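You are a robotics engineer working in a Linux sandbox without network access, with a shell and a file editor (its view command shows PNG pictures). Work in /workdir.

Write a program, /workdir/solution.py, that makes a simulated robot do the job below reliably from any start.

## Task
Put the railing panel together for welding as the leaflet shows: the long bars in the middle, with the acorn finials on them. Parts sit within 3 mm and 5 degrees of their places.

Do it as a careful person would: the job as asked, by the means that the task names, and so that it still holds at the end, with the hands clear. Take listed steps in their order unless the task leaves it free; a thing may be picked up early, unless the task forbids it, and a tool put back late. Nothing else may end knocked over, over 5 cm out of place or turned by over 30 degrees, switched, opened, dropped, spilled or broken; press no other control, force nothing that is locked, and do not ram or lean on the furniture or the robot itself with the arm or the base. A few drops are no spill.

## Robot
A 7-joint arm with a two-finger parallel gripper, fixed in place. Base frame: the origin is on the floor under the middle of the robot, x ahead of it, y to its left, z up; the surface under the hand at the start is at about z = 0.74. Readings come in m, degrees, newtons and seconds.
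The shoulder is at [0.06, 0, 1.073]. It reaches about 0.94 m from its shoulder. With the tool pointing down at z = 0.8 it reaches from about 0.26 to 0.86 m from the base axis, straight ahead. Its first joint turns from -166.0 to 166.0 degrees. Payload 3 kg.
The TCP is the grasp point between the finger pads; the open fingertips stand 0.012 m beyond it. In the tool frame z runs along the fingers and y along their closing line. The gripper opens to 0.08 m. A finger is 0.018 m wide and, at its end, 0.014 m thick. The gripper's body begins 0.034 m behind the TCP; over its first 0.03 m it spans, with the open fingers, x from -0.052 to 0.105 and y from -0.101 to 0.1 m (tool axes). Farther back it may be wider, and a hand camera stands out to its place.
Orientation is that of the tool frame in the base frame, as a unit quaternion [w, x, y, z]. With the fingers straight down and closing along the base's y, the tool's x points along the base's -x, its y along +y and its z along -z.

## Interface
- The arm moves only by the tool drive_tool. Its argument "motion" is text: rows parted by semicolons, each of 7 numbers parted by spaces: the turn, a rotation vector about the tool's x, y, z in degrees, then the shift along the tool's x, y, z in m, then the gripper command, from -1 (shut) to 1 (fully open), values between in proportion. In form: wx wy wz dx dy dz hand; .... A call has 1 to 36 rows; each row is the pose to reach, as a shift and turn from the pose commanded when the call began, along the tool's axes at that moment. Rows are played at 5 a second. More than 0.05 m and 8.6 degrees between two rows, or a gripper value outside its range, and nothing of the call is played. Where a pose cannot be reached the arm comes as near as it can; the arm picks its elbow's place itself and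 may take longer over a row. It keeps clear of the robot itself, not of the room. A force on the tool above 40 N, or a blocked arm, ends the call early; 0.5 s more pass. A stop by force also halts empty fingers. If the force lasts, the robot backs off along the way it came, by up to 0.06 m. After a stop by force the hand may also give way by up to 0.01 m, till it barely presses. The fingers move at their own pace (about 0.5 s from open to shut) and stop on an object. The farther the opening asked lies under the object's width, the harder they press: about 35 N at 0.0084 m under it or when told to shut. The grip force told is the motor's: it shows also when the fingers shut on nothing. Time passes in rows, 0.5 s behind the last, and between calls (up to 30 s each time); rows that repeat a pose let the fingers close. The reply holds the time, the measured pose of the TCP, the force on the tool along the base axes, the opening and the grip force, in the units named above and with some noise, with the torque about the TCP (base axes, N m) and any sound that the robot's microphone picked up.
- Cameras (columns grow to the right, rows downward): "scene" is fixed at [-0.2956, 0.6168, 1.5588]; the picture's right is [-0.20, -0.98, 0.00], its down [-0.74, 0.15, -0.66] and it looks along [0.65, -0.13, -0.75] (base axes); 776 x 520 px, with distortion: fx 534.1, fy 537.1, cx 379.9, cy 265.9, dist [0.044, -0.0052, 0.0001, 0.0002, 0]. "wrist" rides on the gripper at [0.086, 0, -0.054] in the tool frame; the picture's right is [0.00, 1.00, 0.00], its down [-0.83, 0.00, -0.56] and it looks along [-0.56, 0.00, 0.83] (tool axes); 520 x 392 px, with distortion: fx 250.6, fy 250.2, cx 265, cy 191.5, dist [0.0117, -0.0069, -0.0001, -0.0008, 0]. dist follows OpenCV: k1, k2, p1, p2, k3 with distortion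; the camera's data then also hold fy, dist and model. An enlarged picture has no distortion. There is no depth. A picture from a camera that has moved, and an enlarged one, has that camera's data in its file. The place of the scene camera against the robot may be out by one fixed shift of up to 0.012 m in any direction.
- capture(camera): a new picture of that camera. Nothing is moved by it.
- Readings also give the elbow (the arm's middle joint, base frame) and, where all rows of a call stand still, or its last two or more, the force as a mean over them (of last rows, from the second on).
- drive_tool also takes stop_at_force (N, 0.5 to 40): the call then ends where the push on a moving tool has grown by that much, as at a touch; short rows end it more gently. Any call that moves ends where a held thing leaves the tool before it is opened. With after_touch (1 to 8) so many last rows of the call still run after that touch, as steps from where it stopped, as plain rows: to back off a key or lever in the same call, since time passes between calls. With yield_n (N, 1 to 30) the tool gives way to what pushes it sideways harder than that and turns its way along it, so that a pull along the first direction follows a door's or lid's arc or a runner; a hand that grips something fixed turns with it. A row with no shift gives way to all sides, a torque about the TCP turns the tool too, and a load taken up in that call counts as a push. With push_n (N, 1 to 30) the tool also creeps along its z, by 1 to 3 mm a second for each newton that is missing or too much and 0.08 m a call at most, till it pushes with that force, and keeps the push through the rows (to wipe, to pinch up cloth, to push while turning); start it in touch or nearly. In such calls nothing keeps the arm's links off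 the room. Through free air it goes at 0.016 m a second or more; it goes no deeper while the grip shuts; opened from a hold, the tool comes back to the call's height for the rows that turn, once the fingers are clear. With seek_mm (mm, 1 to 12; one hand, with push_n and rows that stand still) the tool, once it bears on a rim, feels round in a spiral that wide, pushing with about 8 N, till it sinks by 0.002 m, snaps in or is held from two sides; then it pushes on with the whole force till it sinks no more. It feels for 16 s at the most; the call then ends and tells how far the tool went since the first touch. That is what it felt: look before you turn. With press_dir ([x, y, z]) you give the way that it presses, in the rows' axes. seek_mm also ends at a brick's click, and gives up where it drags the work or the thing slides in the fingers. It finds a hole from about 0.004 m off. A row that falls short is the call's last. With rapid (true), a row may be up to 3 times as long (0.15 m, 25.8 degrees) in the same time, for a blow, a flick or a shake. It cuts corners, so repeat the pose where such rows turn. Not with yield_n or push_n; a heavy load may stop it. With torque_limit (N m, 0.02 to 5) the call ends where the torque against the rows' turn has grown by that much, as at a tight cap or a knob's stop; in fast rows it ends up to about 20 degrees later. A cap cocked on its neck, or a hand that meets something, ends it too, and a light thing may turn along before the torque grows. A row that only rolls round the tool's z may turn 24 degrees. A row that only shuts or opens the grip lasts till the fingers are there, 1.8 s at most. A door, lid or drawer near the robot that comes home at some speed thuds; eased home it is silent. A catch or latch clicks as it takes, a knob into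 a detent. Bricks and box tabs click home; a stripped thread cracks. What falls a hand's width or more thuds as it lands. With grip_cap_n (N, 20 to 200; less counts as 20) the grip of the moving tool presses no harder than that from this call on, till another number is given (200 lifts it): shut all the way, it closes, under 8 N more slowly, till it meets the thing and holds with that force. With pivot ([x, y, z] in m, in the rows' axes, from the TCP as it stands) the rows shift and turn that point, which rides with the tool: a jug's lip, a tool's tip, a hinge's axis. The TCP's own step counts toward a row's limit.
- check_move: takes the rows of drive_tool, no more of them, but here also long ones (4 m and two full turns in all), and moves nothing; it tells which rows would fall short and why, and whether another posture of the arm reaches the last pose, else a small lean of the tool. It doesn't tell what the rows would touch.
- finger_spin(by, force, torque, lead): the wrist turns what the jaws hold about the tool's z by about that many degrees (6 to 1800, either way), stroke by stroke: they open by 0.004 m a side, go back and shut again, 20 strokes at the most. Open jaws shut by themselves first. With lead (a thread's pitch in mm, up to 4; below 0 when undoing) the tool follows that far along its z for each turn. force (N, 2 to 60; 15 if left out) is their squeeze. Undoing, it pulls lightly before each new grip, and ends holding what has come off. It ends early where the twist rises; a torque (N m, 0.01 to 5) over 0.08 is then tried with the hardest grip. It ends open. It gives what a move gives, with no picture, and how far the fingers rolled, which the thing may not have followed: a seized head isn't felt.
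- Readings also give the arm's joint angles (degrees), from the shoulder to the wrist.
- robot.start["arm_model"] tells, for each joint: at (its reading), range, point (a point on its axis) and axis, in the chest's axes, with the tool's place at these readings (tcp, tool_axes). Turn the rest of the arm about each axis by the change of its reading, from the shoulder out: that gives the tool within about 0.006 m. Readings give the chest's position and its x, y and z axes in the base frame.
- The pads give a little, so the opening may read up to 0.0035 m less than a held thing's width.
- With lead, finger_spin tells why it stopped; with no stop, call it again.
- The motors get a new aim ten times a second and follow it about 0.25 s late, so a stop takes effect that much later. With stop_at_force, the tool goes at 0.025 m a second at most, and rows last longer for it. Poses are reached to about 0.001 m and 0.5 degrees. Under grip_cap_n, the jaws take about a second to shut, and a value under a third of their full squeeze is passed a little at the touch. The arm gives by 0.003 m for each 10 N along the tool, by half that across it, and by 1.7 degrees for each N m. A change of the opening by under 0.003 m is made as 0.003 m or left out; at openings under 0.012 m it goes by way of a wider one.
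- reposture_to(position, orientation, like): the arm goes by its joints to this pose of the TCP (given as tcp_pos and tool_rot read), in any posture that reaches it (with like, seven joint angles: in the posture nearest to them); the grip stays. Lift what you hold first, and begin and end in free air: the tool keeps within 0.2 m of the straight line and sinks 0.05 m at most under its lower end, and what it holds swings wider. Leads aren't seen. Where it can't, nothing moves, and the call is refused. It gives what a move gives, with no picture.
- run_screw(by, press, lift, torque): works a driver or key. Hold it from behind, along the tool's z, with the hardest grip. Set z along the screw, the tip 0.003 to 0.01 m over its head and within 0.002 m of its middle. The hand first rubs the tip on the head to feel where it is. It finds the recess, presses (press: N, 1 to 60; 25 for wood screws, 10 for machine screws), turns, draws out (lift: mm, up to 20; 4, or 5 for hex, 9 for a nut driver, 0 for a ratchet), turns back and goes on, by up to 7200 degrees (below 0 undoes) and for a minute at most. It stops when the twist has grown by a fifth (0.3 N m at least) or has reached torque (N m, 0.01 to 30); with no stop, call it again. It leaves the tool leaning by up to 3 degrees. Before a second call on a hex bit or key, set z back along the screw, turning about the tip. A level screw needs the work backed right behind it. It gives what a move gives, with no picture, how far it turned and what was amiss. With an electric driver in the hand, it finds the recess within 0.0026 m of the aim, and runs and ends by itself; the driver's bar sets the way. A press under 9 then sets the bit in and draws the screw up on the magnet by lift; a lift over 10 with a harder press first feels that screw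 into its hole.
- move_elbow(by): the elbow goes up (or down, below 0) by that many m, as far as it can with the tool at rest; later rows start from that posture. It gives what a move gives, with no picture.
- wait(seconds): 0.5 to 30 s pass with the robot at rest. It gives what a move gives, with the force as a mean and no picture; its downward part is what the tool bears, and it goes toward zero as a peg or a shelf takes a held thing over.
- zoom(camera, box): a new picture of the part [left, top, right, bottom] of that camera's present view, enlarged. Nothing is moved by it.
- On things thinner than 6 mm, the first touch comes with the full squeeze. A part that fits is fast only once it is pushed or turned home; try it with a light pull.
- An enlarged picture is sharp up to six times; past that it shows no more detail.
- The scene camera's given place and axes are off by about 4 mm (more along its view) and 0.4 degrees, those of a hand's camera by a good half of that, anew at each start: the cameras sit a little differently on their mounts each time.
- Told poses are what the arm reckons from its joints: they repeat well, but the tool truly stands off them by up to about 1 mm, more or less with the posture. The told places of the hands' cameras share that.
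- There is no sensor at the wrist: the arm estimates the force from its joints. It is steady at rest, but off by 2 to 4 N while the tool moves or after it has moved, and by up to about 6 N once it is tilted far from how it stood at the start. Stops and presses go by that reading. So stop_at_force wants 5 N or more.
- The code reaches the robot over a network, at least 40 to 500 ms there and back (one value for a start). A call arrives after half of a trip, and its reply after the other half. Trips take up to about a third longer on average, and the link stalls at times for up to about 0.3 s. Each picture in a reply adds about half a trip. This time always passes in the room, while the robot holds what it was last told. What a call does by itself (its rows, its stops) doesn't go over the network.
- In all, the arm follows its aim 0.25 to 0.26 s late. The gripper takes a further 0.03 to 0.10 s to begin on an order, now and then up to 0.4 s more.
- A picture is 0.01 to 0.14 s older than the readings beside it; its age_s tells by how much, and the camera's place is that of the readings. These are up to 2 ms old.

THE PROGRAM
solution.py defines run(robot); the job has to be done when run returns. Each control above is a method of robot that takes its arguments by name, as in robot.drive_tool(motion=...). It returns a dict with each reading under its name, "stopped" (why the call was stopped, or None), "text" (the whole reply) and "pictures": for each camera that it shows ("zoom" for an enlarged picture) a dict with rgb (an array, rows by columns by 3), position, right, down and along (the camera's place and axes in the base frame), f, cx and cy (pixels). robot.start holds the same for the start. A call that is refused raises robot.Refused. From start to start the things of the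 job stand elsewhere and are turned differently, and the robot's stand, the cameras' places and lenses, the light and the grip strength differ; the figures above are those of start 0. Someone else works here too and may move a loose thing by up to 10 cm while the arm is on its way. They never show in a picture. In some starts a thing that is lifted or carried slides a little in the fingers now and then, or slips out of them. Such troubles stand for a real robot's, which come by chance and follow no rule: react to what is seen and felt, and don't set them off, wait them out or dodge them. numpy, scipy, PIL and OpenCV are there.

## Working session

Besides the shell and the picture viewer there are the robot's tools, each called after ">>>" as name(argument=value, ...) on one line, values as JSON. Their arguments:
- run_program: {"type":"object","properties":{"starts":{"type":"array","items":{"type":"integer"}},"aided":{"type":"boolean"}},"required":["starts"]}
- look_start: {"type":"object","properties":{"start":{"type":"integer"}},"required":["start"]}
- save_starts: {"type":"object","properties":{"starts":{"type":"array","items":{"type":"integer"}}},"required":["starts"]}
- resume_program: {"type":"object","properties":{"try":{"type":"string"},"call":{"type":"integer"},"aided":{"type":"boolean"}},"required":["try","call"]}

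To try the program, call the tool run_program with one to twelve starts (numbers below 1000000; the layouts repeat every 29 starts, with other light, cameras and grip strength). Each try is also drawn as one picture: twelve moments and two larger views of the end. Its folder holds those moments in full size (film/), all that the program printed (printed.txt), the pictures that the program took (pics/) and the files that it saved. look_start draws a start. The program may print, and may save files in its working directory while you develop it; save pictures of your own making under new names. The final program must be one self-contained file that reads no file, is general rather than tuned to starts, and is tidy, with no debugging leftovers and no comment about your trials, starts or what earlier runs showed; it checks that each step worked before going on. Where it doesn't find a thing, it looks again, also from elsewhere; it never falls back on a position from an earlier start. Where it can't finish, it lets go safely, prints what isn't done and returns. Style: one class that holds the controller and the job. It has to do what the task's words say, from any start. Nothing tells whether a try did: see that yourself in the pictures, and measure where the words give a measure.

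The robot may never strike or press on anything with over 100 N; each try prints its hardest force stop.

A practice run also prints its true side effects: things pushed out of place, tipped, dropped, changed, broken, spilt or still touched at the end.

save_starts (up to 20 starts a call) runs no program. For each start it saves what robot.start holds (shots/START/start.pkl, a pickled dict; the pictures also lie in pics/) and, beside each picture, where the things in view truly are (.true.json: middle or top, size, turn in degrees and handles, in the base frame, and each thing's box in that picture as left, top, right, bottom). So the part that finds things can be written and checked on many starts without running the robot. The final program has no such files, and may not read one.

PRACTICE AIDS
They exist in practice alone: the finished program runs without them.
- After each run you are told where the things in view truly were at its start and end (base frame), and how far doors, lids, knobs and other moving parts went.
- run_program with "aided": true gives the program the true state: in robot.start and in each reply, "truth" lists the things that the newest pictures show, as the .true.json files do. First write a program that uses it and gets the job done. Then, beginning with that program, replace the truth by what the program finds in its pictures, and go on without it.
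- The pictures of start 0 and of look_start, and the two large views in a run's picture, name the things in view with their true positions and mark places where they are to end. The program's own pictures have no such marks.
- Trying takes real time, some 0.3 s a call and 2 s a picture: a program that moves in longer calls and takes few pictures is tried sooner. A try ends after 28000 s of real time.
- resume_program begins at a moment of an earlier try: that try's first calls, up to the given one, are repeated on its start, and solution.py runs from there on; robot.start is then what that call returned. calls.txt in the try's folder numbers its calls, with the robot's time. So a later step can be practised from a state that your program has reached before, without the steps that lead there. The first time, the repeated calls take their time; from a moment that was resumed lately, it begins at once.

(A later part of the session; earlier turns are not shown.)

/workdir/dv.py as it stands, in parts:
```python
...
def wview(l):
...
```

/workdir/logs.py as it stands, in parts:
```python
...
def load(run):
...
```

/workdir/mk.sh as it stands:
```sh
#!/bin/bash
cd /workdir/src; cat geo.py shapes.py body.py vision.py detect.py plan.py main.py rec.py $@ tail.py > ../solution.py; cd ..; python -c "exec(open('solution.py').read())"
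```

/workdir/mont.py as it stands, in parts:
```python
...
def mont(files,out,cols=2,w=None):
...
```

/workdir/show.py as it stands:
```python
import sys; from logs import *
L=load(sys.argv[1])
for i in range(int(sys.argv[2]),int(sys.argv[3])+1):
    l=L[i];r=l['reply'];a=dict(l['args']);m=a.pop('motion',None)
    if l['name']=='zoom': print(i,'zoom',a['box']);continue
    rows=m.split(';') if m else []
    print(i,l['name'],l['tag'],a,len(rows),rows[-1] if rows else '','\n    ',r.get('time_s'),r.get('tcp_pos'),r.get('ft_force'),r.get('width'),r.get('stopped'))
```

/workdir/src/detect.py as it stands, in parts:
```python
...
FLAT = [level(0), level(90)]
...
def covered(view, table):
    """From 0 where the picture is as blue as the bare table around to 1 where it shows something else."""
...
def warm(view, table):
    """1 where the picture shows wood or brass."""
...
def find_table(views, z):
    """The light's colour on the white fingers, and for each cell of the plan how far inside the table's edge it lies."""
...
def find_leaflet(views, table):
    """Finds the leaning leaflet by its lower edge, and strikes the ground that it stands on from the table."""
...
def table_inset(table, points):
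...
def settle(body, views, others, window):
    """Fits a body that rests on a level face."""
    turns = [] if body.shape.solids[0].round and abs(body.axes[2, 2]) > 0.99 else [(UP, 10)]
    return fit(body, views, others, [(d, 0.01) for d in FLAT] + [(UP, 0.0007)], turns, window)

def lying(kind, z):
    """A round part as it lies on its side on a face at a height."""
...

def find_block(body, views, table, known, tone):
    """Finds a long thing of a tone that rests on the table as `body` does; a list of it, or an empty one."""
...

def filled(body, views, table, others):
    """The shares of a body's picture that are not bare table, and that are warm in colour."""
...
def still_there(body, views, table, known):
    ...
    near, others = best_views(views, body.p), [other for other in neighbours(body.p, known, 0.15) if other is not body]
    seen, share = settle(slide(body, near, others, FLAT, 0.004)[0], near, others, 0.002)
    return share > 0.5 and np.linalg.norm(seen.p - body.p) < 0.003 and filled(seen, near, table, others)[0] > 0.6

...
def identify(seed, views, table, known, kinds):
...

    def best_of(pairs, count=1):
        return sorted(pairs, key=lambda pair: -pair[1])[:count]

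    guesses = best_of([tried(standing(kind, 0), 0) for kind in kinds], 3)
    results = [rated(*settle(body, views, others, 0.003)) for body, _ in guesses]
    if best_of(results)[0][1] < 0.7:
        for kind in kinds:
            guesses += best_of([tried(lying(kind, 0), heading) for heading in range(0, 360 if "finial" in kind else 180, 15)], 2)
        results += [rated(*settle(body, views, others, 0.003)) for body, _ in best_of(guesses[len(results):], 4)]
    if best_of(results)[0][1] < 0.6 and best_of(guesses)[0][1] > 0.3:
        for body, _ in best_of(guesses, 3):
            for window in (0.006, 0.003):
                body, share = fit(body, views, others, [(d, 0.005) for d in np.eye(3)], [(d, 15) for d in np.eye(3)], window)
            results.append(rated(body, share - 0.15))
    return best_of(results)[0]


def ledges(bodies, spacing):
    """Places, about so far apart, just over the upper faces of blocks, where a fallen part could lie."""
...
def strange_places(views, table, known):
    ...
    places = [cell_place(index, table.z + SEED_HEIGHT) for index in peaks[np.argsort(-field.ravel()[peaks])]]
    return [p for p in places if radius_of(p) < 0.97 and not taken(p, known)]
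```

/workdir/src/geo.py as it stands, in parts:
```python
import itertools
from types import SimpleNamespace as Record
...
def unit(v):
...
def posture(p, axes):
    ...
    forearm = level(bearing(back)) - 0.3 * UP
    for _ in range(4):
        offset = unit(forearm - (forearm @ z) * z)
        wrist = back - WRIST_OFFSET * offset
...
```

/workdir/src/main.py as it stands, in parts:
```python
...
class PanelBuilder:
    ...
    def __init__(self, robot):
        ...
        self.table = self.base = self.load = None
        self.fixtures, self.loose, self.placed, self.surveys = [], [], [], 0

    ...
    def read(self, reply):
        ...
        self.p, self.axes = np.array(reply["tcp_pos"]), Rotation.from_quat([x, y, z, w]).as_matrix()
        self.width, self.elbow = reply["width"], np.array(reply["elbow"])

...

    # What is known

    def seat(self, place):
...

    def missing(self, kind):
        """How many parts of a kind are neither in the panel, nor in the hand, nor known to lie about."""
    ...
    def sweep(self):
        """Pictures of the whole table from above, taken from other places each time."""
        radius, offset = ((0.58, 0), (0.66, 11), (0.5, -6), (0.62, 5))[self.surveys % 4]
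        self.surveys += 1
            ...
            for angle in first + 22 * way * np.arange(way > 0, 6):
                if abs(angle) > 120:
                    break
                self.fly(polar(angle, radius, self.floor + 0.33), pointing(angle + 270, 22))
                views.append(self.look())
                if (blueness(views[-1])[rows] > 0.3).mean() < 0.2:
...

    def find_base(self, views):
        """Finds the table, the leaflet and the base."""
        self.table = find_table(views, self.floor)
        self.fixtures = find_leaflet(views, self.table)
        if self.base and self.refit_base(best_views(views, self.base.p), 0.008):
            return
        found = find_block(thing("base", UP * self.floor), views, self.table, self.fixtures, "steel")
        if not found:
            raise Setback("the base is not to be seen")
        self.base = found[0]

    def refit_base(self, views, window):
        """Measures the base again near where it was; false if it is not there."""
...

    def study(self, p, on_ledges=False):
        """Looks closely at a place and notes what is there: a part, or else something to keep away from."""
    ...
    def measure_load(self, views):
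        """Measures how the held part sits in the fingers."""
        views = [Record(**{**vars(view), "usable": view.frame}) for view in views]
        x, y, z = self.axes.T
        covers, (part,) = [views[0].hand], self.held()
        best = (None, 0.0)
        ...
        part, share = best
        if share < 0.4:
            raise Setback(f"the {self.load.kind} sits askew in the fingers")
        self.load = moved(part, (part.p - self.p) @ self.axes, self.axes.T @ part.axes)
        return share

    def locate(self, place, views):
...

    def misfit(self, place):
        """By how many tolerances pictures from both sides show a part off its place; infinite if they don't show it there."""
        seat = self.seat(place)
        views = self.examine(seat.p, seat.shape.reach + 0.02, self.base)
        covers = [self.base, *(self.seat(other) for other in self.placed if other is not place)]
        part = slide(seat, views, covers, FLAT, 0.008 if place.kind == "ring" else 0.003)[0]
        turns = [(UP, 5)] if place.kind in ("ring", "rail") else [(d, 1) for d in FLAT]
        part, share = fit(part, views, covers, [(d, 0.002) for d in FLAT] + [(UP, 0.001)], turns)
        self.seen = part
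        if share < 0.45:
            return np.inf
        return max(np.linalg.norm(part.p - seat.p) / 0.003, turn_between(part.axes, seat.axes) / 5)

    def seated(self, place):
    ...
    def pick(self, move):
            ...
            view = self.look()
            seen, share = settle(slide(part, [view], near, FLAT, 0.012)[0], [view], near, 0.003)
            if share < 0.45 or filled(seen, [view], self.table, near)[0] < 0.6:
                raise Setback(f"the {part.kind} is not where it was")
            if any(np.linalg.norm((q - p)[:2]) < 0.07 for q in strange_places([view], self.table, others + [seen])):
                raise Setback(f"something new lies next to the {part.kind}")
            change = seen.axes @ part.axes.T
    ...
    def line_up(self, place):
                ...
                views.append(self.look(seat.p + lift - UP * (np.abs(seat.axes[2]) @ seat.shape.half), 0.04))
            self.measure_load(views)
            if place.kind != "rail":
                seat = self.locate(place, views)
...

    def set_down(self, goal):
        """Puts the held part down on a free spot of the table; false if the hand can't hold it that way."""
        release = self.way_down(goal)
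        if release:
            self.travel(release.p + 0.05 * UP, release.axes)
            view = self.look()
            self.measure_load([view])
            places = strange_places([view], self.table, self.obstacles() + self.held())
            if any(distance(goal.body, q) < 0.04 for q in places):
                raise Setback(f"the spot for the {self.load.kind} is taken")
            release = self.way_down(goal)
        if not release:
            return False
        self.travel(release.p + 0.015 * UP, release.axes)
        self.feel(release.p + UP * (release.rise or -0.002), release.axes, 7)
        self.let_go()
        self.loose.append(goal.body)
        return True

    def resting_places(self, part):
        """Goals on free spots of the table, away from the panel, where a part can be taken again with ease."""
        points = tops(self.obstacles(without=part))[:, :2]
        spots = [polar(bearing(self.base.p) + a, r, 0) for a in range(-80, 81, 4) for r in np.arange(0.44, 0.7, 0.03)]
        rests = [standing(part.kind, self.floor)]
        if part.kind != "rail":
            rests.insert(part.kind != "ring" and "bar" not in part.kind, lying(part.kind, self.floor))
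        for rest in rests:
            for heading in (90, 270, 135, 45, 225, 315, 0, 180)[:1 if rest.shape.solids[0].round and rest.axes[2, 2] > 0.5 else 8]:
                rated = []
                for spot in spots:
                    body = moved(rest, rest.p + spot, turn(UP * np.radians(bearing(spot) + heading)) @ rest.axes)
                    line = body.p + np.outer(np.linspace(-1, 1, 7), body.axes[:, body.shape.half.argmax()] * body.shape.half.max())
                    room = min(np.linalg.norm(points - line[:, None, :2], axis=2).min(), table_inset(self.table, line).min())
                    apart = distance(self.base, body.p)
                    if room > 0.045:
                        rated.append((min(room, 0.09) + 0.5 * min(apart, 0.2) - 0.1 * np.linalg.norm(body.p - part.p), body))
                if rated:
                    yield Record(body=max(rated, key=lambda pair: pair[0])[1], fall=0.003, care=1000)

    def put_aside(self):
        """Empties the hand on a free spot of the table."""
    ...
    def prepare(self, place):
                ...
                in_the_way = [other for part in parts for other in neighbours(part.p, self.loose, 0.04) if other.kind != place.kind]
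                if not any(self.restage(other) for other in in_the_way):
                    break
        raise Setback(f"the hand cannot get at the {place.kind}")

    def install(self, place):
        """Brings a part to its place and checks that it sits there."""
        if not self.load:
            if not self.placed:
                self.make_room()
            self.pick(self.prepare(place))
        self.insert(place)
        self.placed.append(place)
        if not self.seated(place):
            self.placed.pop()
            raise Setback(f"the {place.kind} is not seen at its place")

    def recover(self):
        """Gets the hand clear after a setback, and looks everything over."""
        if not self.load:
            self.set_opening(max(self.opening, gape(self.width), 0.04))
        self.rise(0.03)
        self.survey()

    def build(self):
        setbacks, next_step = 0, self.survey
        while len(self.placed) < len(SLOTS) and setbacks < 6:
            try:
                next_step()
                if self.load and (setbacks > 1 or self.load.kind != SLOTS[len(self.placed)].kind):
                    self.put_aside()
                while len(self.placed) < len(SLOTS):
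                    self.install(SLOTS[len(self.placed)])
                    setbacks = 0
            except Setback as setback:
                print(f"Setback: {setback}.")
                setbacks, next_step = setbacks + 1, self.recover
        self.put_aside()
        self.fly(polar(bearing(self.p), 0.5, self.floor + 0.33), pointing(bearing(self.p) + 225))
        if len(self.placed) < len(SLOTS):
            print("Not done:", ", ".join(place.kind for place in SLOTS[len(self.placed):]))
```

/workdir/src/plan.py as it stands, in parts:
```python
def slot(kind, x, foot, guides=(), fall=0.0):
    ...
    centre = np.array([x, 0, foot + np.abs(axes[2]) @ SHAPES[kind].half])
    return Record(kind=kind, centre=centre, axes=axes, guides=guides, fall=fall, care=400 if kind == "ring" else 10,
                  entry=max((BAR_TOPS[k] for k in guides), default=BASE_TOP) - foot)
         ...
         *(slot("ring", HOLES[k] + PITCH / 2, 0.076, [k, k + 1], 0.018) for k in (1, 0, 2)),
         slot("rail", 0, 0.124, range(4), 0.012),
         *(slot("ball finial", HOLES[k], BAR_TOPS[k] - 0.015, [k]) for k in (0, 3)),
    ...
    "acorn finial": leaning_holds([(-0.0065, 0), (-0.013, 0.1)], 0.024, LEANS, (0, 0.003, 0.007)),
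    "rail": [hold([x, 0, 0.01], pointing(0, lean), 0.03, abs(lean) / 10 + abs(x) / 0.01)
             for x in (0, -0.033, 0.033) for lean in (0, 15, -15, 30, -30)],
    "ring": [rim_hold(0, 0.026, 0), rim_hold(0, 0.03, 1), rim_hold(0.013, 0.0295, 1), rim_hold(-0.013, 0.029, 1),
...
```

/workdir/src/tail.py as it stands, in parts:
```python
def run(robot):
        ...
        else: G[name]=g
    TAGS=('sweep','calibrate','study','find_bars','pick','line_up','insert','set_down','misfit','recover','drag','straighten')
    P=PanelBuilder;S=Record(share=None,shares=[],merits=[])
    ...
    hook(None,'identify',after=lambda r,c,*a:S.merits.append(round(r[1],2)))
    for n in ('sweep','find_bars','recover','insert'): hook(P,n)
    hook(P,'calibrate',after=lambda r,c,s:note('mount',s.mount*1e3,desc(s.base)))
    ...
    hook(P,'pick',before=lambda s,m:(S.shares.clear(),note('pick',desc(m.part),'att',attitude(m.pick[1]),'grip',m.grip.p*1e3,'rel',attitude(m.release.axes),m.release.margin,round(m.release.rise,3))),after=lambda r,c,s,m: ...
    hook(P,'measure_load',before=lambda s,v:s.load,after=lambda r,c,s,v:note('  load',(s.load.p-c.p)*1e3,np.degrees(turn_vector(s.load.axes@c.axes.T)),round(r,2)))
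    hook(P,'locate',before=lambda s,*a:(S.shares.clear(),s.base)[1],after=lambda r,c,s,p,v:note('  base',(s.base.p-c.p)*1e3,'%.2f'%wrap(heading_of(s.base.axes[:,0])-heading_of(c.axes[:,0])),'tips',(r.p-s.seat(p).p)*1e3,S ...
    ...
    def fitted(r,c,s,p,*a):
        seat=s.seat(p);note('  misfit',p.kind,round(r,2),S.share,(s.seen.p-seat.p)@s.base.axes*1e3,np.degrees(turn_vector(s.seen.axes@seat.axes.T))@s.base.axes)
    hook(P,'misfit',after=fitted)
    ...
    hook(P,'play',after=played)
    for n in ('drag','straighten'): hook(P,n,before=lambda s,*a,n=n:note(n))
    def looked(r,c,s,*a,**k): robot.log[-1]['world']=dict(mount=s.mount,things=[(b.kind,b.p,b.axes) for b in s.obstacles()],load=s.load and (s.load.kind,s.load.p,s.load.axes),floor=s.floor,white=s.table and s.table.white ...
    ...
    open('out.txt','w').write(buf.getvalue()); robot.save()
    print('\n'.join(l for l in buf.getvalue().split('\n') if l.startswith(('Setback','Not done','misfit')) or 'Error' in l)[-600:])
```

View /workdir/v/a.png

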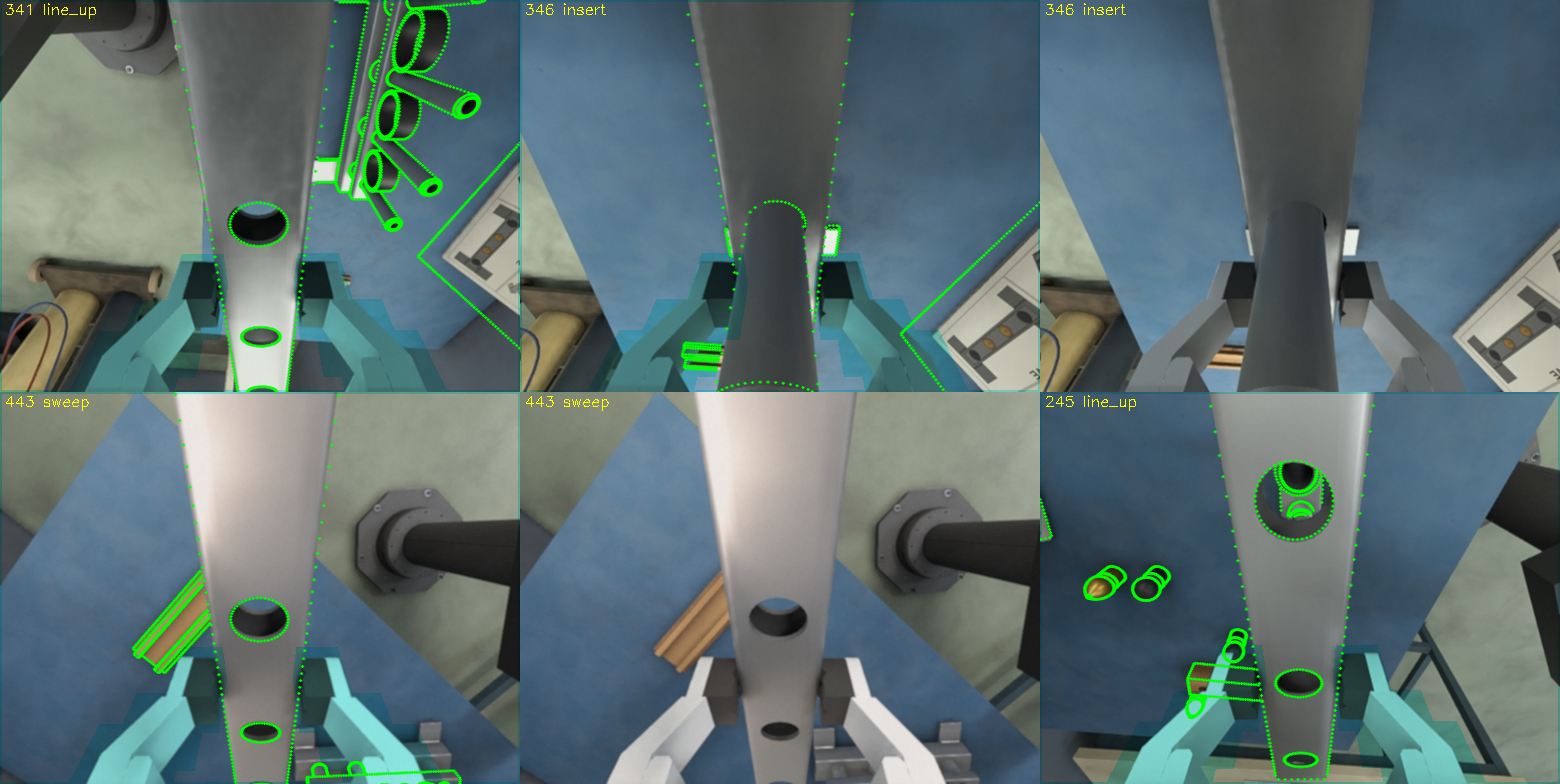

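```bash
cd /workdir && cp -r src src_v2 && python - <<'E'
import re
def sub(f,a,b,n=1):
    s=open('src/'+f).read(); assert s.count(a)>=1,(f,a); open('src/'+f,'w').write(s.replace(a,b) if n==0 else s.replace(a,b,n))

# ---- detect
sub('detect.py','''def lying(kind, z):''','''def best_of(pairs, count=1):
    """The best of (body, merit) pairs."""
    return sorted(pairs, key=lambda pair: -pair[1])[:count]


def refind(body, views, others, radius):
    """Measures a resting thing again within a radius of where it was; returns it with the share of it that fits."""
    return best_of(settle(guess, views, others, 0.003) for guess in (body, slide(body, views, others, FLAT, radius)[0]))[0]


def fit_freely(body, views, others):
    """Fits a body that may lean any way."""
    for window in (0.006, 0.003):
        body, share = fit(body, views, others, [(d, 0.005) for d in np.eye(3)], [(d, 15) for d in np.eye(3)], window)
    return body, share


def lying(kind, z):''')
sub('detect.py','''    def best_of(pairs, count=1):
        return sorted(pairs, key=lambda pair: -pair[1])[:count]

''','')
sub('detect.py','''            for window in (0.006, 0.003):
                body, share = fit(body, views, others, [(d, 0.005) for d in np.eye(3)], [(d, 15) for d in np.eye(3)], window)
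            results''','''            body, share = fit_freely(body, views, others)
            results''')
s=open('src/detect.py').read()
a=s.index('def find_block');b=s.index('def filled')
s=s[:a]+'''def long_axis(body):
    return body.axes[:, body.shape.half.argmax()]


def spot_block(body, views, table, known):
    """Where a long thing that rests on the table as `body` does seems to be; with the matches of its footprint and its edges."""
    wooden = body.shape.tone == "wood"
    images = [warm(view, table) if wooden else covered(view, table) * (1 - warm(view, table)) for view in views]
    body, match = match_footprint(plan(views, table, known, images, table.z + 0.01), body)
    near = best_views(views, body.p)
    body, share = settle(slide(body, near, known, FLAT, 0.012)[0], near, known, 0.006)
    return body, match, share


def find_block(kind, views, table, known):
    """A list of the base, the rack or the tray; empty if it is not to be seen."""
    body, match, share = spot_block(thing(kind, UP * table.z), views, table, known)
    return [body] if match > 0.5 and share > 0.4 and match + share > 1.15 else []


def find_propped(body, views, others, lifts):
    """A long part with its ends raised from those of `body` by two of the lifts, or on its edge; with its share."""
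    along, length = long_axis(body), 2 * body.shape.half.max()
    poses = [((a + b) / 2, np.cross(along, UP) * np.arcsin((a - b) / length)) for a, b in itertools.product(lifts, repeat=2) if abs(a - b) < 0.07]
    if body.kind == "rail":
        poses.append((body.shape.half[1] - body.shape.half[2], along * np.pi / 2))
    guesses = [slide(moved(body, body.p + lift * UP, turn(UP * np.radians(swing)) @ turn(tilt) @ body.axes), views, others, FLAT, 0.024)
               for lift, tilt in poses for swing in (-3, 0, 3)]
    return best_of(fit_freely(guess, views, others) for guess, _ in best_of(guesses, 5))[0]


'''+s[b:]
s=s.replace('seen, share = settle(slide(body, near, others, FLAT, 0.004)[0], near, others, 0.002)','seen, share = refind(body, near, others, 0.004)')
s=s.replace('filled(seen, near, table, others)[0] > 0.6','filled(seen, near, table, others)[0] > 0.5').replace('radius_of(p) < 0.97','radius_of(p) < 0.93')
open('src/detect.py','w').write(s)

# ---- plan
sub('plan.py','''slot("rail", 0, 0.124, range(4), 0.012)''','''slot("rail", 0, 0.124, range(4), 0.022)''')
sub('plan.py','''care=400 if kind == "ring" else 10''','''care=400 if fall < 0.03 else 10''')
sub('plan.py','''[hold([x, 0, 0.01], pointing(0, lean), 0.03, abs(lean) / 10 + abs(x) / 0.01)
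             for x in (0, -0.033, 0.033) for lean in (0, 15, -15, 30, -30)],''','''[hold([x, 0, z], pointing(0, lean), 0.03, abs(lean) / 10 + abs(x) / 0.01 + extra)
             for x in (0, -0.033, 0.033) for lean in (0, 15, -15, 30, -30) for z, extra in ((0.0065, 0), (0.01, 2.5))],''')
open('src/plan.py','a').write('''

def centre_line(body):
    return body.p + np.outer(np.linspace(-1, 1, 7), long_axis(body) * body.shape.half.max())


def comfort(body, points, base, table):
    """The free room around a part on the table, and how well it lies there for the hand."""
    line = centre_line(body)
    room = min(np.linalg.norm(points[:, :2] - line[:, None, :2], axis=2).min(), table_inset(table, line).min())
    return room, min(room, 0.09) + 0.5 * min(distance(base, body.p), 0.2) - max(abs(radius_of(body.p) - 0.57) - 0.15, 0)


def plan_push(part, others, base, table):
    """The best push with the fingertips that slides a part to where it lies better, or tips a rail off its edge."""
    points, own = tops(neighbours(part.p, others, 0.5)), tops([part])
    on_edge = part.kind == "rail" and abs(part.axes[2, 2]) < 0.5
    long = part.shape.half.max() > 0.05
    present = comfort(part, points, base, table)[1] - 0.03 * on_edge
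    pushes = []
    for way in np.arange(0, 360, 90 if long else 22.5) + heading_of(long_axis(part)):
        ahead = level(way)
        opening = 0.05 if long and abs(ahead @ long_axis(part)) < 0.5 else 0.0
        start = part.p + ahead * (((own - part.p) @ ahead).min() - 0.017)
        for length in np.arange(0.02, 0.15, 0.02):
            body = moved(part, part.p + length * ahead)
            if clashes(body, others) or table_inset(table, centre_line(body)).min() < 0.03:
                break
            gain = comfort(body, points, base, table)[1] - present
            for heading, pitch in itertools.product((way, way + 180), (0, 20, -20, 40, -40)) if gain > 0.01 else ():
                axes = pointing(heading, pitch)
                height = table.z + (0.02 if on_edge else 0.003) - lowest(np.zeros(3), axes, finger_boxes(0, 0))
                push = Record(p=np.append(start[:2], height), axes=axes, shift=ahead * (length + 0.008), opening=opening)
                pushes.append((max(strain(push.p, axes), strain(push.p + push.shift, axes)) + 20 * length - 200 * gain, push))

    def judge(push, _):
        stations = [(0, np.vstack([points, own])), *((t, points) for t in (0.25, 0.5, 0.75, 1))]
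        free = all(rise_needed(push.p + t * push.shift, push.axes, (push.opening,) * 2, 0.003, near, table.z) <= 0 for t, near in stations)
        return (0, push) if free else (np.inf, None)

    return cheapest(pushes, judge, 40)[1]
''')

# ---- main
M='main.py'
sub(M,'''self.fixtures, self.loose, self.placed, self.surveys = [], [], [], 0''','''self.fixtures, self.loose, self.placed = [], [], []
        self.surveys = self.setbacks = 0''')
sub(M,'''self.width, self.elbow = reply["width"], np.array(reply["elbow"])''','''self.width, self.elbow, self.joints = reply["width"], np.array(reply["elbow"]), reply["joint angles"]''')
sub(M,'''    # What is known
''','''    def withdraw(self):
        """Goes to a place high over the table."""
        self.fly(polar(bearing(self.p), 0.54, self.floor + 0.34), pointing(bearing(self.p) + 225))

    def unwind(self):
        """Brings the first and third joints back to their middle once they have drifted far against each other."""
        if abs(self.joints[2]) > 55:
            self.withdraw()
            x, y, z, w = Rotation.from_matrix(self.axes).as_quat()
            like = [bearing(self.p), self.joints[1] * np.cos(np.radians(self.joints[2])), 0.0, *self.joints[3:]]
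            with contextlib.suppress(self.robot.Refused):
                self.read(self.robot.reposture_to(position=self.p.tolist(), orientation=[w, x, y, z], like=like))
                self.aim = (self.p, self.axes)

    # What is known
''')
sub('geo.py','import itertools','import contextlib\nimport itertools')
sub(M,'''    def missing(self, kind):''','''    def open_places(self):
        """The places that are still to be filled, in the leaflet's order."""
        return [place for place in SLOTS if not any(place is other for other in self.placed)]

    def missing(self, kind):''')
sub(M,'((0.58, 0), (0.66, 11), (0.5, -6), (0.62, 5))','((0.58, 0), (0.66, 11), (0.6, -6), (0.7, 5))')
sub(M,'''                if abs(angle) > 120:
                    break
''','''                if abs(angle) > 120:
                    break
                self.unwind()
''')
s=open('src/main.py').read()
def swap(name,nxt,new):
    global s
    a=s.index('    def '+name+'(');b=s.index('    def '+nxt+'(') if nxt else len(s)
    s=s[:a]+new.lstrip('\n')+('\n' if nxt else '')+s[b:]
swap('find_base','refit_base','''
    def find_base(self, views):
        """Finds the table, the leaflet and the base."""
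        self.table = find_table(views, self.floor)
        self.fixtures = find_leaflet(views, self.table) + [body for body in self.fixtures if body.shape.tone == "wood"]
        if self.base and self.refit_base(best_views(views, self.base.p), 0.008):
            return
        found = find_block("base", views, self.table, self.fixtures)
        if not found:
            raise Setback("the base is not to be seen")
        self.base = found[0]
''')
s=s.replace('''    def study(self, p''','''    def find_lying(self, kind, views):
        """Notes a rail or a bar that lies on the table, flat or propped on something; false if there is none."""
        rest, known = (standing if kind == "rail" else lying)(kind, self.floor), self.obstacles()
        body, match, _ = spot_block(rest, views, self.table, known)
        if match < 0.3:
            return False
        close = self.examine(body.p, 0.17) + best_views(views, body.p, 2)
        part, share = refind(body, close, known, 0.012)
        if share < 0.65:
            propped, propped_share = find_propped(moved(body, np.append(body.p[:2], rest.p[2])), close, known, (0, 0.012, 0.025, 0.04, 0.06))
            part, share = best_of([(part, share), (propped, propped_share - 0.08)])[0]
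        if share > 0.45:
            self.loose.append(part)
        return share > 0.45

    def study(self, p''')
swap('survey','measure_load','''
    def find_large_things(self, views):
        """Notes the tray, the rack, the bars and the rails, and keeps the parts that have stayed where they were."""
        before, self.loose = self.loose, []
        for kind in ("tray", "rack"):
            others = [body for body in self.fixtures if body.kind != kind]
            if found := find_block(kind, views, self.table, others + self.panel()):
                self.fixtures = others + found
        self.loose = [part for part in before if still_there(part, views, self.table, self.obstacles() + before)]
        for rack in [body for body in self.fixtures if body.kind == "rack"]:
            if self.missing("long bar") or self.missing("short bar"):
                self.find_bars(rack)
        for kind in ("rail", "long bar", "short bar"):
            while self.missing(kind) > 0 and self.find_lying(kind, views):
                pass

    def check_panel(self):
        """Looks whether the part that was under way has got to its place, and whether the rings and finials are still at theirs."""
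        for place in self.open_places()[:1]:
            if self.missing(place.kind) > 0 and self.misfit(place)[0] < 3:
                self.placed.append(place)
        for place in [place for place in self.placed if self.missing(place.kind) < 0]:
            if self.misfit(place)[0] > 3:
                self.placed = [other for other in self.placed if other is not place]

    def survey(self):
        """Looks over the whole table and notes where everything is."""
        mishap, views = self.p, self.sweep()
        self.find_base(views)
        if not self.mount.any():
            self.calibrate()
            for view in views:
                mount_view(view, self.mount)
                view.fields.pop("table")
            self.find_base(views)
        earlier = [part.p for part in self.loose if part.kind in self.SMALL_PARTS]
        self.find_large_things(views)
        places = strange_places(views, self.table, self.obstacles())[:20] + earlier
        while places := [p for p in places if not taken(p, self.obstacles())]:
            places.sort(key=lambda p: np.linalg.norm(p - self.p))
            self.study(places.pop(0))
        self.check_panel()
        for p in sorted(ledges(self.obstacles(), 0.07), key=lambda p: np.linalg.norm((p - mishap)[:2])):
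            if any(self.missing(kind) > 0 for kind in self.SMALL_PARTS):
                self.fixtures = [body for body in self.fixtures if body.kind != "unknown" or np.linalg.norm((body.p - p)[:2]) > 0.05]
                self.study(p, on_ledges=True)
''')
s=s.replace('"""Measures how the held part sits in the fingers."""','"""Measures how the held part sits in the fingers; false if it cannot be made out."""')
s=s.replace('''covers, (part,) = [views[0].hand], self.held()''','''covers, (part,) = [views[0].hand, *self.panel()], self.held()''')
s=s.replace('''        if share < 0.4:
            raise Setback(f"the {self.load.kind} sits askew in the fingers")
        self.load = moved(part, (part.p - self.p) @ self.axes, self.axes.T @ part.axes)
        return share
''','''        if share > 0.4:
            self.load = moved(part, (part.p - self.p) @ self.axes, self.axes.T @ part.axes)
        return share > 0.4
''')
swap('misfit','pick','''
    def misfit(self, place):
        """By how many tolerances pictures show a part off its place, infinite if they don't show it there; and the part."""
        seat = self.seat(place)
        views = self.examine(seat.p, seat.shape.reach + 0.02, self.base)
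        covers = [self.base, *(self.seat(other) for other in self.placed if other is not place)]
        turns = [(UP, 5)] if place.kind in ("ring", "rail") else [(d, 1) for d in FLAT]
        guesses = (seat, slide(seat, views, covers, FLAT, 0.008 if place.kind == "ring" else 0.003)[0])
        part, share = best_of(fit(guess, views, covers, [(d, 0.002) for d in FLAT] + [(UP, 0.001)], turns) for guess in guesses)[0]
        return max(np.linalg.norm(part.p - seat.p) / 0.003, turn_between(part.axes, seat.axes) / 5) if share > 0.45 else np.inf, part

    # Handling
''')
s=s.replace('''            seen, share = settle(slide(part, [view], near, FLAT, 0.012)[0], [view], near, 0.003)
            if share < 0.45 or filled(seen, [view], self.table, near)[0] < 0.6:
                raise Setback(f"the {part.kind} is not where it was")
            if any(np.linalg.norm((q - p)[:2]) < 0.07 for q in strange_places([view], self.table, others + [seen])):
''','''            seen, share = refind(part, [view], near, 0.012)
            if share < 0.42 or filled(seen, [view], self.table, near)[0] < 0.35:
                if self.setbacks < 4:
                    raise Setback(f"the {part.kind} is not where it was")
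                seen = part
            if self.setbacks < 4 and any(np.linalg.norm((q - p)[:2]) < 0.07 for q in strange_places([view], self.table, others + [seen])):
''')
s=s.replace('''            self.measure_load(views)
            if place.kind != "rail":''','''            if not self.measure_load(views):
                raise Setback(f"the {place.kind} sits askew in the fingers")
            if place.kind != "rail":''')
swap('set_down','restage','''
    def set_down(self, goal):
        """Puts the held part down on a free spot of the table; false if the hand can't hold it that way."""
        if not (release := self.way_down(goal)):
            return False
        self.travel(release.p + 0.05 * UP, release.axes)
        view = self.look()
        measured = self.measure_load([view])
        things = [q for q in strange_places([view], self.table, self.obstacles() + self.held()) if distance(goal.body, q) < 0.04]
        if not things:
            if not (release := self.way_down(goal)):
                return False
            self.travel(release.p + (0.02 if measured else 0.05) * UP, release.axes)
            self.feel(release.p + UP * (release.rise or -0.002), release.axes, 7)
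            if not measured or self.p[2] < release.p[2] + release.rise + 0.006:
                self.let_go()
                self.loose.append(goal.body)
                return True
        self.fixtures += [thing("unknown", q) for q in things or [goal.body.p]]
        raise Setback(f"the spot for the {self.load.kind} is taken")

    def resting_places(self, part, rests=None, fall=0.003):
        """Goals on free spots of the table, away from the panel, where a part can be taken again with ease."""
        points = tops(self.obstacles(without=part))
        spots = [polar(bearing(self.base.p) + a, r, 0) for a in range(-80, 81, 4) for r in np.arange(0.44, 0.7, 0.03)]
        for rest in rests or steady_rests(part.kind, self.floor):
            for heading in (90, 270, 135, 45, 225, 315, 0, 180)[:1 if stands(rest) else 8]:
                rated = []
                for spot in spots:
                    body = moved(rest, rest.p + spot, turn(UP * np.radians(bearing(spot) + heading)) @ rest.axes)
                    room, ease = comfort(body, points, self.base, self.table)
                    if room > 0.045:
                        rated.append((body, ease - 0.1 * np.linalg.norm(body.p - part.p)))
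                if rated:
                    yield Record(body=best_of(rated)[0][0], fall=fall, care=1000)

    def put_aside(self):
        """Empties the hand on a free spot of the table: with the part at rest if that can be, else as it hangs."""
        for part in self.held():
            hanging = moved(part, UP * (self.floor - (part.shape.skin @ part.axes[2]).min()))
            if not any(map(self.set_down, itertools.chain(self.resting_places(part), self.resting_places(part, [hanging], 0.03)))):
                raise Setback(f"there is no spot to put the {part.kind} down")

    def push_clear(self, part):
        """Slides a part that can't be gripped to where it lies more freely; false if there is no way to."""
        if not (push := plan_push(part, self.obstacles(without=part), self.base, self.table)):
            return False
        self.opening = push.opening
        self.travel(push.p + 0.06 * UP, push.axes)
        if self.feel(push.p, push.axes, 9):
            self.play([(push.p + push.shift, push.axes)], 0.005, stop_at_force=14)
            self.go((self.aim[0] - 0.005 * unit(push.shift), push.axes))
        self.rise(0.05)
        self.set_opening(0.06)
        self.survey()
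        return True
''')
s=s.replace('''                if not any(self.restage(other) for other in in_the_way):
                    break''','''                if not any(map(self.restage, in_the_way)) and not any(map(self.push_clear, parts)):
                    break''')
s=s.replace('''        for _ in range(4):
            parts = sorted''','''        for _ in range(5):
            parts = sorted''')
swap('install',None,'''
    def install(self, place):
        """Brings a part to its place and checks that it sits there; one that sits a little off is set in again."""
        self.unwind()
        if not self.placed:
            self.make_room()
        move = self.prepare(place)
        for _ in range(3):
            self.pick(move)
            self.insert(place)
            self.placed.append(place)
            misfit, part = self.misfit(place)
            if misfit < 1:
                return
            self.placed.pop()
            if misfit == np.inf:
                raise Setback(f"the {place.kind} is not seen at its place")
            if not (move := self.plan_for(part, place, self.obstacles())[1]):
                break
        print(f"The {place.kind} sits a little off its place.")
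        self.placed.append(place)

    def clear_hand(self):
        """Gets the hand away from where a step failed, and empties it."""
        if not self.load:
            self.set_opening(max(self.opening, gape(self.width), 0.04))
        self.rise(0.03)
        self.put_aside()

    def attempt(self, *steps):
        """Takes steps in turn; false if one of them met a setback."""
        try:
            for step in steps:
                step()
        except (Setback, self.robot.Refused) as setback:
            print(f"Setback: {setback}.")
            self.setbacks += 1
            return False
        return True

    def assemble(self):
        while places := self.open_places():
            self.install(places[0])
            self.setbacks = 0

    def build(self):
        """Does the job, starting over with a fresh look after each setback, and leaves the hand empty and clear."""
        done = self.attempt(self.survey, self.assemble)
        while not done and self.setbacks < 8:
            done = self.attempt(self.clear_hand, self.survey, self.assemble)
        any(self.attempt(self.clear_hand, self.withdraw) for _ in range(3))
        if places := self.open_places():
            print("Not done:", ", ".join(place.kind for place in places))
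''')
open('src/main.py','w').write(s)
sub('detect.py','''def long_axis(body):''','''def stands(body):
    """Whether a body is round and upright, and so the same from all sides."""
    return body.shape.solids[0].round and abs(body.axes[2, 2]) > 0.99


def steady_rests(kind, z):
    """The ways in which a part stays put on a face at a height, the handiest first."""
    rests = [standing(kind, z)] * ("bar" not in kind) + ([] if kind == "rail" else [lying(kind, z)])
    return rests[::-1] if kind == "ring" else rests


def long_axis(body):''')
sub('detect.py','turns = [] if body.shape.solids[0].round and abs(body.axes[2, 2]) > 0.99 else [(UP, 10)]','turns = [] if stands(body) else [(UP, 10)]')
sub(M,'''rest, known = (standing if kind == "rail" else lying)(kind, self.floor), self.obstacles()''','''rest, known = steady_rests(kind, self.floor)[0], self.obstacles()''')

# ---- tail
sub('tail.py',"note('  load',(s.load.p-c.p)*1e3,np.degrees(turn_vector(s.load.axes@c.axes.T)),round(r,2)))","note('  load',(s.load.p-c.p)*1e3,np.degrees(turn_vector(s.load.axes@c.axes.T)),r,max(S.shares)))")
sub('tail.py',"before=lambda s,v:s.load,","before=lambda s,v:(S.shares.clear(),s.load)[1],")
sub('tail.py',"round(r,2),S.share,(s.seen.p-seat.p)@s.base.axes*1e3,np.degrees(turn_vector(s.seen.axes@seat.axes.T))@s.base.axes)","round(r[0],2),S.shares[-2:],(r[1].p-seat.p)@s.base.axes*1e3,np.degrees(turn_vector(r[1].axes@seat.axes.T))@s.base.axes)")
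sub('tail.py',"'misfit','recover','drag','straighten')","'misfit','clear_hand','push_clear','find_lying','unwind')")
sub('tail.py',"('sweep','find_bars','recover','insert')","('sweep','find_bars','clear_hand','insert','unwind')")
sub('tail.py',"    for n in ('drag','straighten'): hook(P,n,before=lambda s,*a,n=n:note(n))","""    hook(P,'push_clear',before=lambda s,p:note('push',desc(p)))
    hook(None,'plan_push',after=lambda r,c,*a:note('  plan',r and (r.p*1e3,attitude(r.axes),r.shift*1e3)))
    hook(P,'find_lying',before=lambda s,*a:S.shares.clear(),after=lambda r,c,s,k,v:note('lying',k,r and desc(s.loose[-1]),S.shares))
    hook(P,'withdraw',before=lambda s:note('withdraw',s.joints))""")
sub('tail.py',"('Setback','Not done','misfit')","('Setback','Not done','The ')")
E
./mk.sh && grep -n "rel \[.*ring\|pick ring" runs/009_start[345]/out.txt | sed -E 's/ +/ /g' | cut -c1-220 | head -9; grep -h "misfit" runs/009_start*/out.txt | awk '{k=$4; if ($5=="bar"||$5=="finial") {v=$6} else v=$5; if (v>m[k]) m[k]=v} END {for (k in m) print k, m[k]}'
```

```text
runs/009_start3/out.txt:98:[255 506s] pick ring [681.8 -3.4 763.2] z[0.95, 0.3, 0.0] h18 att [-72.3 0. -0. ] grip [-13. -29.5 0. ] rel [-44.5 -10. 0. ] 0.003 0.013
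runs/009_start3/out.txt:107:[276 556s] pick ring [479.4 174.2 763.9] z[0.92, 0.4, 0.0] h24 att [113.7 -0. -0. ] grip [-13. -29.5 0. ] rel [135.5 5. -0. ] 0.003 0.003
runs/009_start3/out.txt:116:[296 598s] pick ring [863.7 246.3 763.6] z[-0.59, 0.81, 0.0] h126 att [215.9 -15. -0. ] grip [ 13. -29. 0.] rel [-44.5 15. 0. ] 0.003 0.002
runs/009_start4/out.txt:98:[257 505s] pick ring [680. 55.2 765.2] z[-0.59, 0.81, 0.0] h126 att [216.1 -0. -0. ] grip [-13. -29.5 0. ] rel [-52.8 -10. 0. ] 0.003 0.013
runs/009_start4/out.txt:107:[280 556s] pick ring [597.6 -12.6 765.1] z[0.94, 0.35, 0.0] h20 att [110.4 5. -0. ] grip [-13. -29.5 0. ] rel [127.2 5. -0. ] 0.003 0.003
runs/009_start4/out.txt:116:[302 603s] pick ring [540.5 77.5 765.1] z[0.9, 0.44, 0.0] h26 att [-64. 0. -0.] grip [-13. -29.5 0. ] rel [-52.8 5. 0. ] 0.003 0.003
runs/009_start5/out.txt:116:[321 585s] pick ring [485. 42.6 763.4] z[0.02, 1.0, 0.0] h89 att [179.1 10. -0. ] grip [-13. -29.5 0. ] rel [-44.9 -10. 0. ] 0.003 0.013
runs/009_start5/out.txt:125:[342 635s] pick ring [802.1 300. 763.1] z[-0.87, 0.49, 0.0] h150 att [240.4 -5. -0. ] grip [ 13. -29. 0.] rel [135.3 15. -0. ] 0.003 0.002
runs/009_start5/out.txt:134:[362 680s] pick ring [221.1 330.8 763.1] z[0.04, 1.0, 0.0] h88 att [-2.1 30. 0. ] grip [-13. -29.5 0. ] rel [-44.8 5. 0. ] 0.003 0.003
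acorn 1.51
ball 0.46
rail 0.54
ring 0.51
short 0.58
long 0.37
sleeve 0.55
```

```bash
cd /workdir && grep -H "misfit.*finial" runs/009_start*/out.txt | sed -E 's/ +/ /g' | cut -c6-150; cat > t15.py <<'E'
from dv import *
import types
L=load('runs/009_start1')
# tilted rail: sweep 557..565 and pick views
ids=[i for i in range(556,582) if L[i]['name']=='zoom'];print([(i,L[i]['tag']) for i in ids])
V=[wview(L[i]) for i in ids if L[i]['tag']=='sweep'];w=L[581]['world'] if 'world' in L[581] else L[ids[-1]]['world']
tb=find_table(V,w['floor']);known=find_leaflet(V,tb)+[thing(*t) for t in L[300 if 'world' in L[300] else 301 if 'world' in L[301] else 302]['world']['things'] if t[0] in('base','tray','rack')]
print([k.kind for k in known])
rest=standing('rail',w['floor']);t=time.time()
body,match,share=spot_block(rest,V,tb,known);print(body.p*1e3,heading_of(body.axes[:,0]),match,share)
close=best_views(V,body.p,3)
print(refind(body,close,known,0.012)[1])
p,s=find_propped(moved(body,np.append(body.p[:2],rest.p[2])),close,known,(0,0.012,0.025,0.04,0.06));print(p.p*1e3,p.axes,s,time.time()-t)
mont([draw(v,[p],k=1) for v in close+[wview(L[553])]],'v/a.png',2,520)
E
python t15.py
```

```text
009_start3/out.txt:[357 718s] misfit ball finial 0.28 0.81 [-0.4 -0.3 0.7] [-0.6 -0.3 0. ]
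009_start3/out.txt:[380 761s] misfit ball finial 0.46 0.78 [-0.9 -1. 0.3] [ 0. -0.1 -0. ]
009_start3/out.txt:[400 799s] misfit acorn finial 1.51 0.86 [-1.6 -4.2 0.6] [-0.1 -0.3 -0. ]
009_start4/out.txt:[368 731s] misfit ball finial 0.21 0.83 [ 0.1 -0.5 0.3] [ 0.1 -0.1 -0. ]
009_start4/out.txt:[391 775s] misfit ball finial 0.12 0.76 [ 0.1 -0.3 0.2] [ 0.2 -0.1 -0. ]
009_start4/out.txt:[414 820s] misfit acorn finial 0.22 0.87 [-0.4 -0.2 0.5] [ 0. -0.2 0. ]
009_start4/out.txt:[478 952s] misfit acorn finial 0.61 0.83 [-0.5 -1.3 1.2] [ 0. -0.3 -0. ]
[(557, 'sweep'), (559, 'sweep'), (561, 'sweep'), (563, 'sweep'), (565, 'sweep'), (567, 'sweep'), (569, 'study'), (571, 'study'), (573, 'study'), (575, 'study'), (577, 'study'), (579, 'study')]
['leaflet', 'tray', 'rack', 'base']
[395.17 603.63 749.39] 146.1954697171996 0.7526736259460449 0.4406701391869849
0.44567108154296875
[390.45 594.41 768.81] [[-0.87 -0.48  0.13]
 [ 0.48 -0.88 -0.06]
 [ 0.15  0.01  0.99]] 0.7561227898848685 11.756274938583374
```

```bash
cd /workdir && ./tr.sh 009_start3 381 400; grep -h "tips" runs/009_start*/out.txt | sed -E 's/.*tips \[ *([^]]*)\].*/\1/' | awk '{d=sqrt($1*$1+$2*$2); h[int(d*2)]++} END {for (k=0;k<12;k++) printf "%.1f:%d ", k/2, h[k]; print ""}'; ls; ls -d /workdir/*/ ; python dv.py a.png 2 009_start3:398,400
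```

```text
[386 774s] feel True [0.3 -0.1 -0.5] [-1.6, 2.0, 1.8]
[388 777s] gripped 0.0238 [0.89, 0.9]
[392 783s] load [-0.7 0. 0.4] [0.1 -0.3 0. ] 0.79
[392 783s] base [-0.7 -0.6 0. ] -0.47 tips [3.1 1.7 0. ] [0.63, 0.71]
[392 783s] release [-0.8 0.3 -0.1] 0.012 0
[394 788s] feel True [0.6 0.4 2.5] [-0.4, 1.7, 3.1]
[400 799s] misfit acorn finial 1.51 0.86 [-1.6 -4.2 0.6] [-0.1 -0.3 -0. ]
[400 799s] ===== acorn finial 0.033
[400 799s] pick acorn finial [440.8 518.7 765.1] att [240. 15. -0.] grip [-0.8 -0. -3.6] rel [254.2 15. -0. ] 0.012 0
Setback: the acorn finial is not where it was.
0.0:45 0.5:17 1.0:16 1.5:2 2.0:0 2.5:0 3.0:0 3.5:1 4.0:0 4.5:0 5.0:0 5.5:0 
cal.pkl
dv.py
fix.pkl
lib0.py
logs.py
meas.py
mk.sh
mont.py
ov.py
pics
runs
shots
show.py
solution.py
src
src_v1
src_v2
start0
t1.py
t10.py
t11.py
t12.py
t13.py
t14.py
t15.py
t2.py
t3.py
t4.py
t5.py
t6.py
t7.py
t8.py
t9.py
tr.sh
trk.py
v
vt.py
world0.pkl
world1.pkl
world10.pkl
world13.pkl
world3.pkl
world6.pkl
world7.pkl
world9.pkl
/workdir/pics/
/workdir/runs/
/workdir/shots/
/workdir/src/
/workdir/src_v1/
/workdir/src_v2/
/workdir/start0/
/workdir/v/
```

View /workdir/v/a.png

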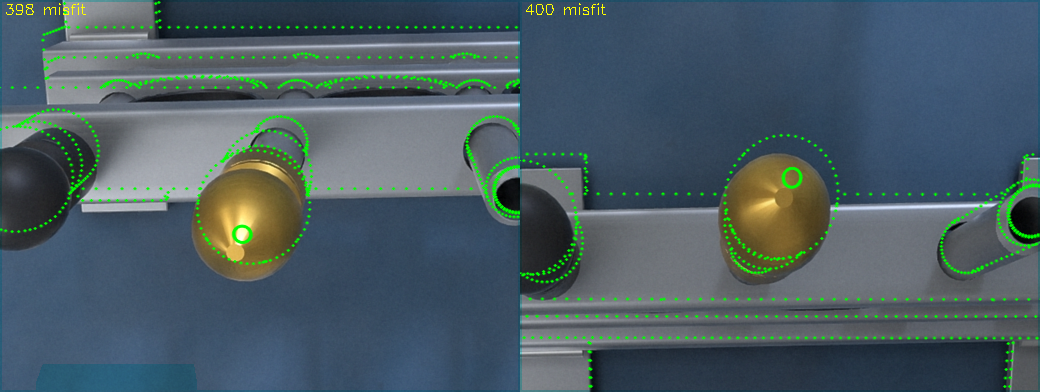

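```bash
cd /workdir && ./tr.sh 009_start3 358 380; python show.py runs/009_start3 377 392 | grep -v zoom | paste - - | sed -E 's/ +/ /g' | cut -c1-190; grep -n "survey" runs/009_start3/out.txt | sed -E 's/ +/ /g' | cut -c1-200 | head -3; python dv.py a.png 3 009_start3:378,380,383,385,390,391
```

```text
[365 736s] feel True [-0.3 -0.4 -0.3] [-0.3, -0.6, 2.4]
[367 738s] gripped 0.0231 [0.81, 0.81]
[372 746s] load [-1.6 -0.1 1.3] [-0.2 0.9 -0. ] 0.83
[372 746s] base [-1.8 -1. 0.2] -0.73 tips [0.2 0.2 0. ] [0.92, 0.72]
[372 746s] release [-15.3 14.1 0.2] 0.012 0
[374 750s] feel True [-0.2 0.4 1.1] [-0.3, 1.9, 0.2]
[380 761s] misfit ball finial 0.46 0.78 [-0.9 -1. 0.3] [0. -0.1 -0. ]
[380 761s] ===== acorn finial -0.033
[380 761s] pick acorn finial [321.6 521.1 765. ] att [0. 0. -0.] grip [-0. -0. -6.5] rel [-0.3 0. -0. ] 0.012 0
377 drive_tool misfit {} 24 -37.30524 4.94054 114.22685 -0.00333 -0.00658 -0.12014 -0.02250 	 758.5 [0.4048, 0.4133, 1.0487] [-1.5, 2.3, 0.1] 0.0393 None
379 drive_tool misfit {} 9 0.01747 0.02129 -0.04150 -0.12540 -0.05982 -0.05061 -0.02250 	 761.4 [0.5434, 0.4664, 1.0484] [-1.4, 2.8, -0.3] 0.0393 None
381 drive_tool pick {} 24 25.89239 -10.59410 -133.29875 0.03386 0.19482 0.23472 0.00000 	 767.7 [0.3217, 0.5213, 0.8438] [-0.9, 1.8, -0.1] 0.0393 None
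382 drive_tool pick {} 2 0.02865 -0.08594 -0.02865 -0.00004 0.00005 0.01027 0.00000 	 768.8 [0.3216, 0.5207, 0.8336] [-0.5, 1.6, 0.6] 0.0393 None
384 drive_tool pick {} 4 0.00000 -0.08594 -0.05730 -0.00011 0.00014 0.02503 0.00000 	 770.8 [0.3218, 0.521, 0.8087] [-2.1, 1.3, 1.0] 0.0393 None
386 drive_tool pick {'stop_at_force': 9} 11 -0.02865 0.05730 -0.05730 -0.00030 0.00028 0.05006 0.00000 	 774.2 [0.3215, 0.5205, 0.758] [-1.6, 2.0, 1.8] 0.0393 None
387 drive_tool pick {} 1 0.00000 0.00000 0.00000 0.00000 0.00000 0.00000 -1.00000 	 775.4 [0.3215, 0.5203, 0.758] [-1.6, 1.6, 1.7] 0.0238 None
388 drive_tool pick {} 4 0.00000 0.00000 0.00000 0.00000 0.00000 -0.03500 -1.00000 	 776.9 [0.3213, 0.5199, 0.7935] [-1.2, 1.3, -0.9] 0.0238 None
389 drive_tool line_up {} 16 -0.02849 0.05737 0.39363 0.26866 0.15177 -0.17306 -1.00000 	 781.0 [0.5909, 0.3689, 0.9662] [-1.5, 0.6, 0.0] 0.0238 None
390 drive_tool line_up {} 7 -0.02857 0.02872 0.04827 -0.06384 0.06356 0.00000 -1.00000 	 783.1 [0.5261, 0.3056, 0.9661] [-1.0, 0.6, -0.7] 0.0238 None
13:[73 149s] survey cpu 22 missing {} ['leaflet', 'tray', 'rack'] base [505.1 330.2 740.1] z[0.0, 0.0, 1.0] h135
165:[424 852s] survey cpu 94 missing {} ['leaflet', 'tray', 'rack', 'unknown'] base [505.1 330.1 740.2] z[0.0, 0.0, 1.0] h135
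172:[458 924s] survey cpu 100 missing {} ['leaflet', 'tray', 'rack'] base [505.2 330.1 740. ] z[0.0, 0.0, 1.0] h135
```

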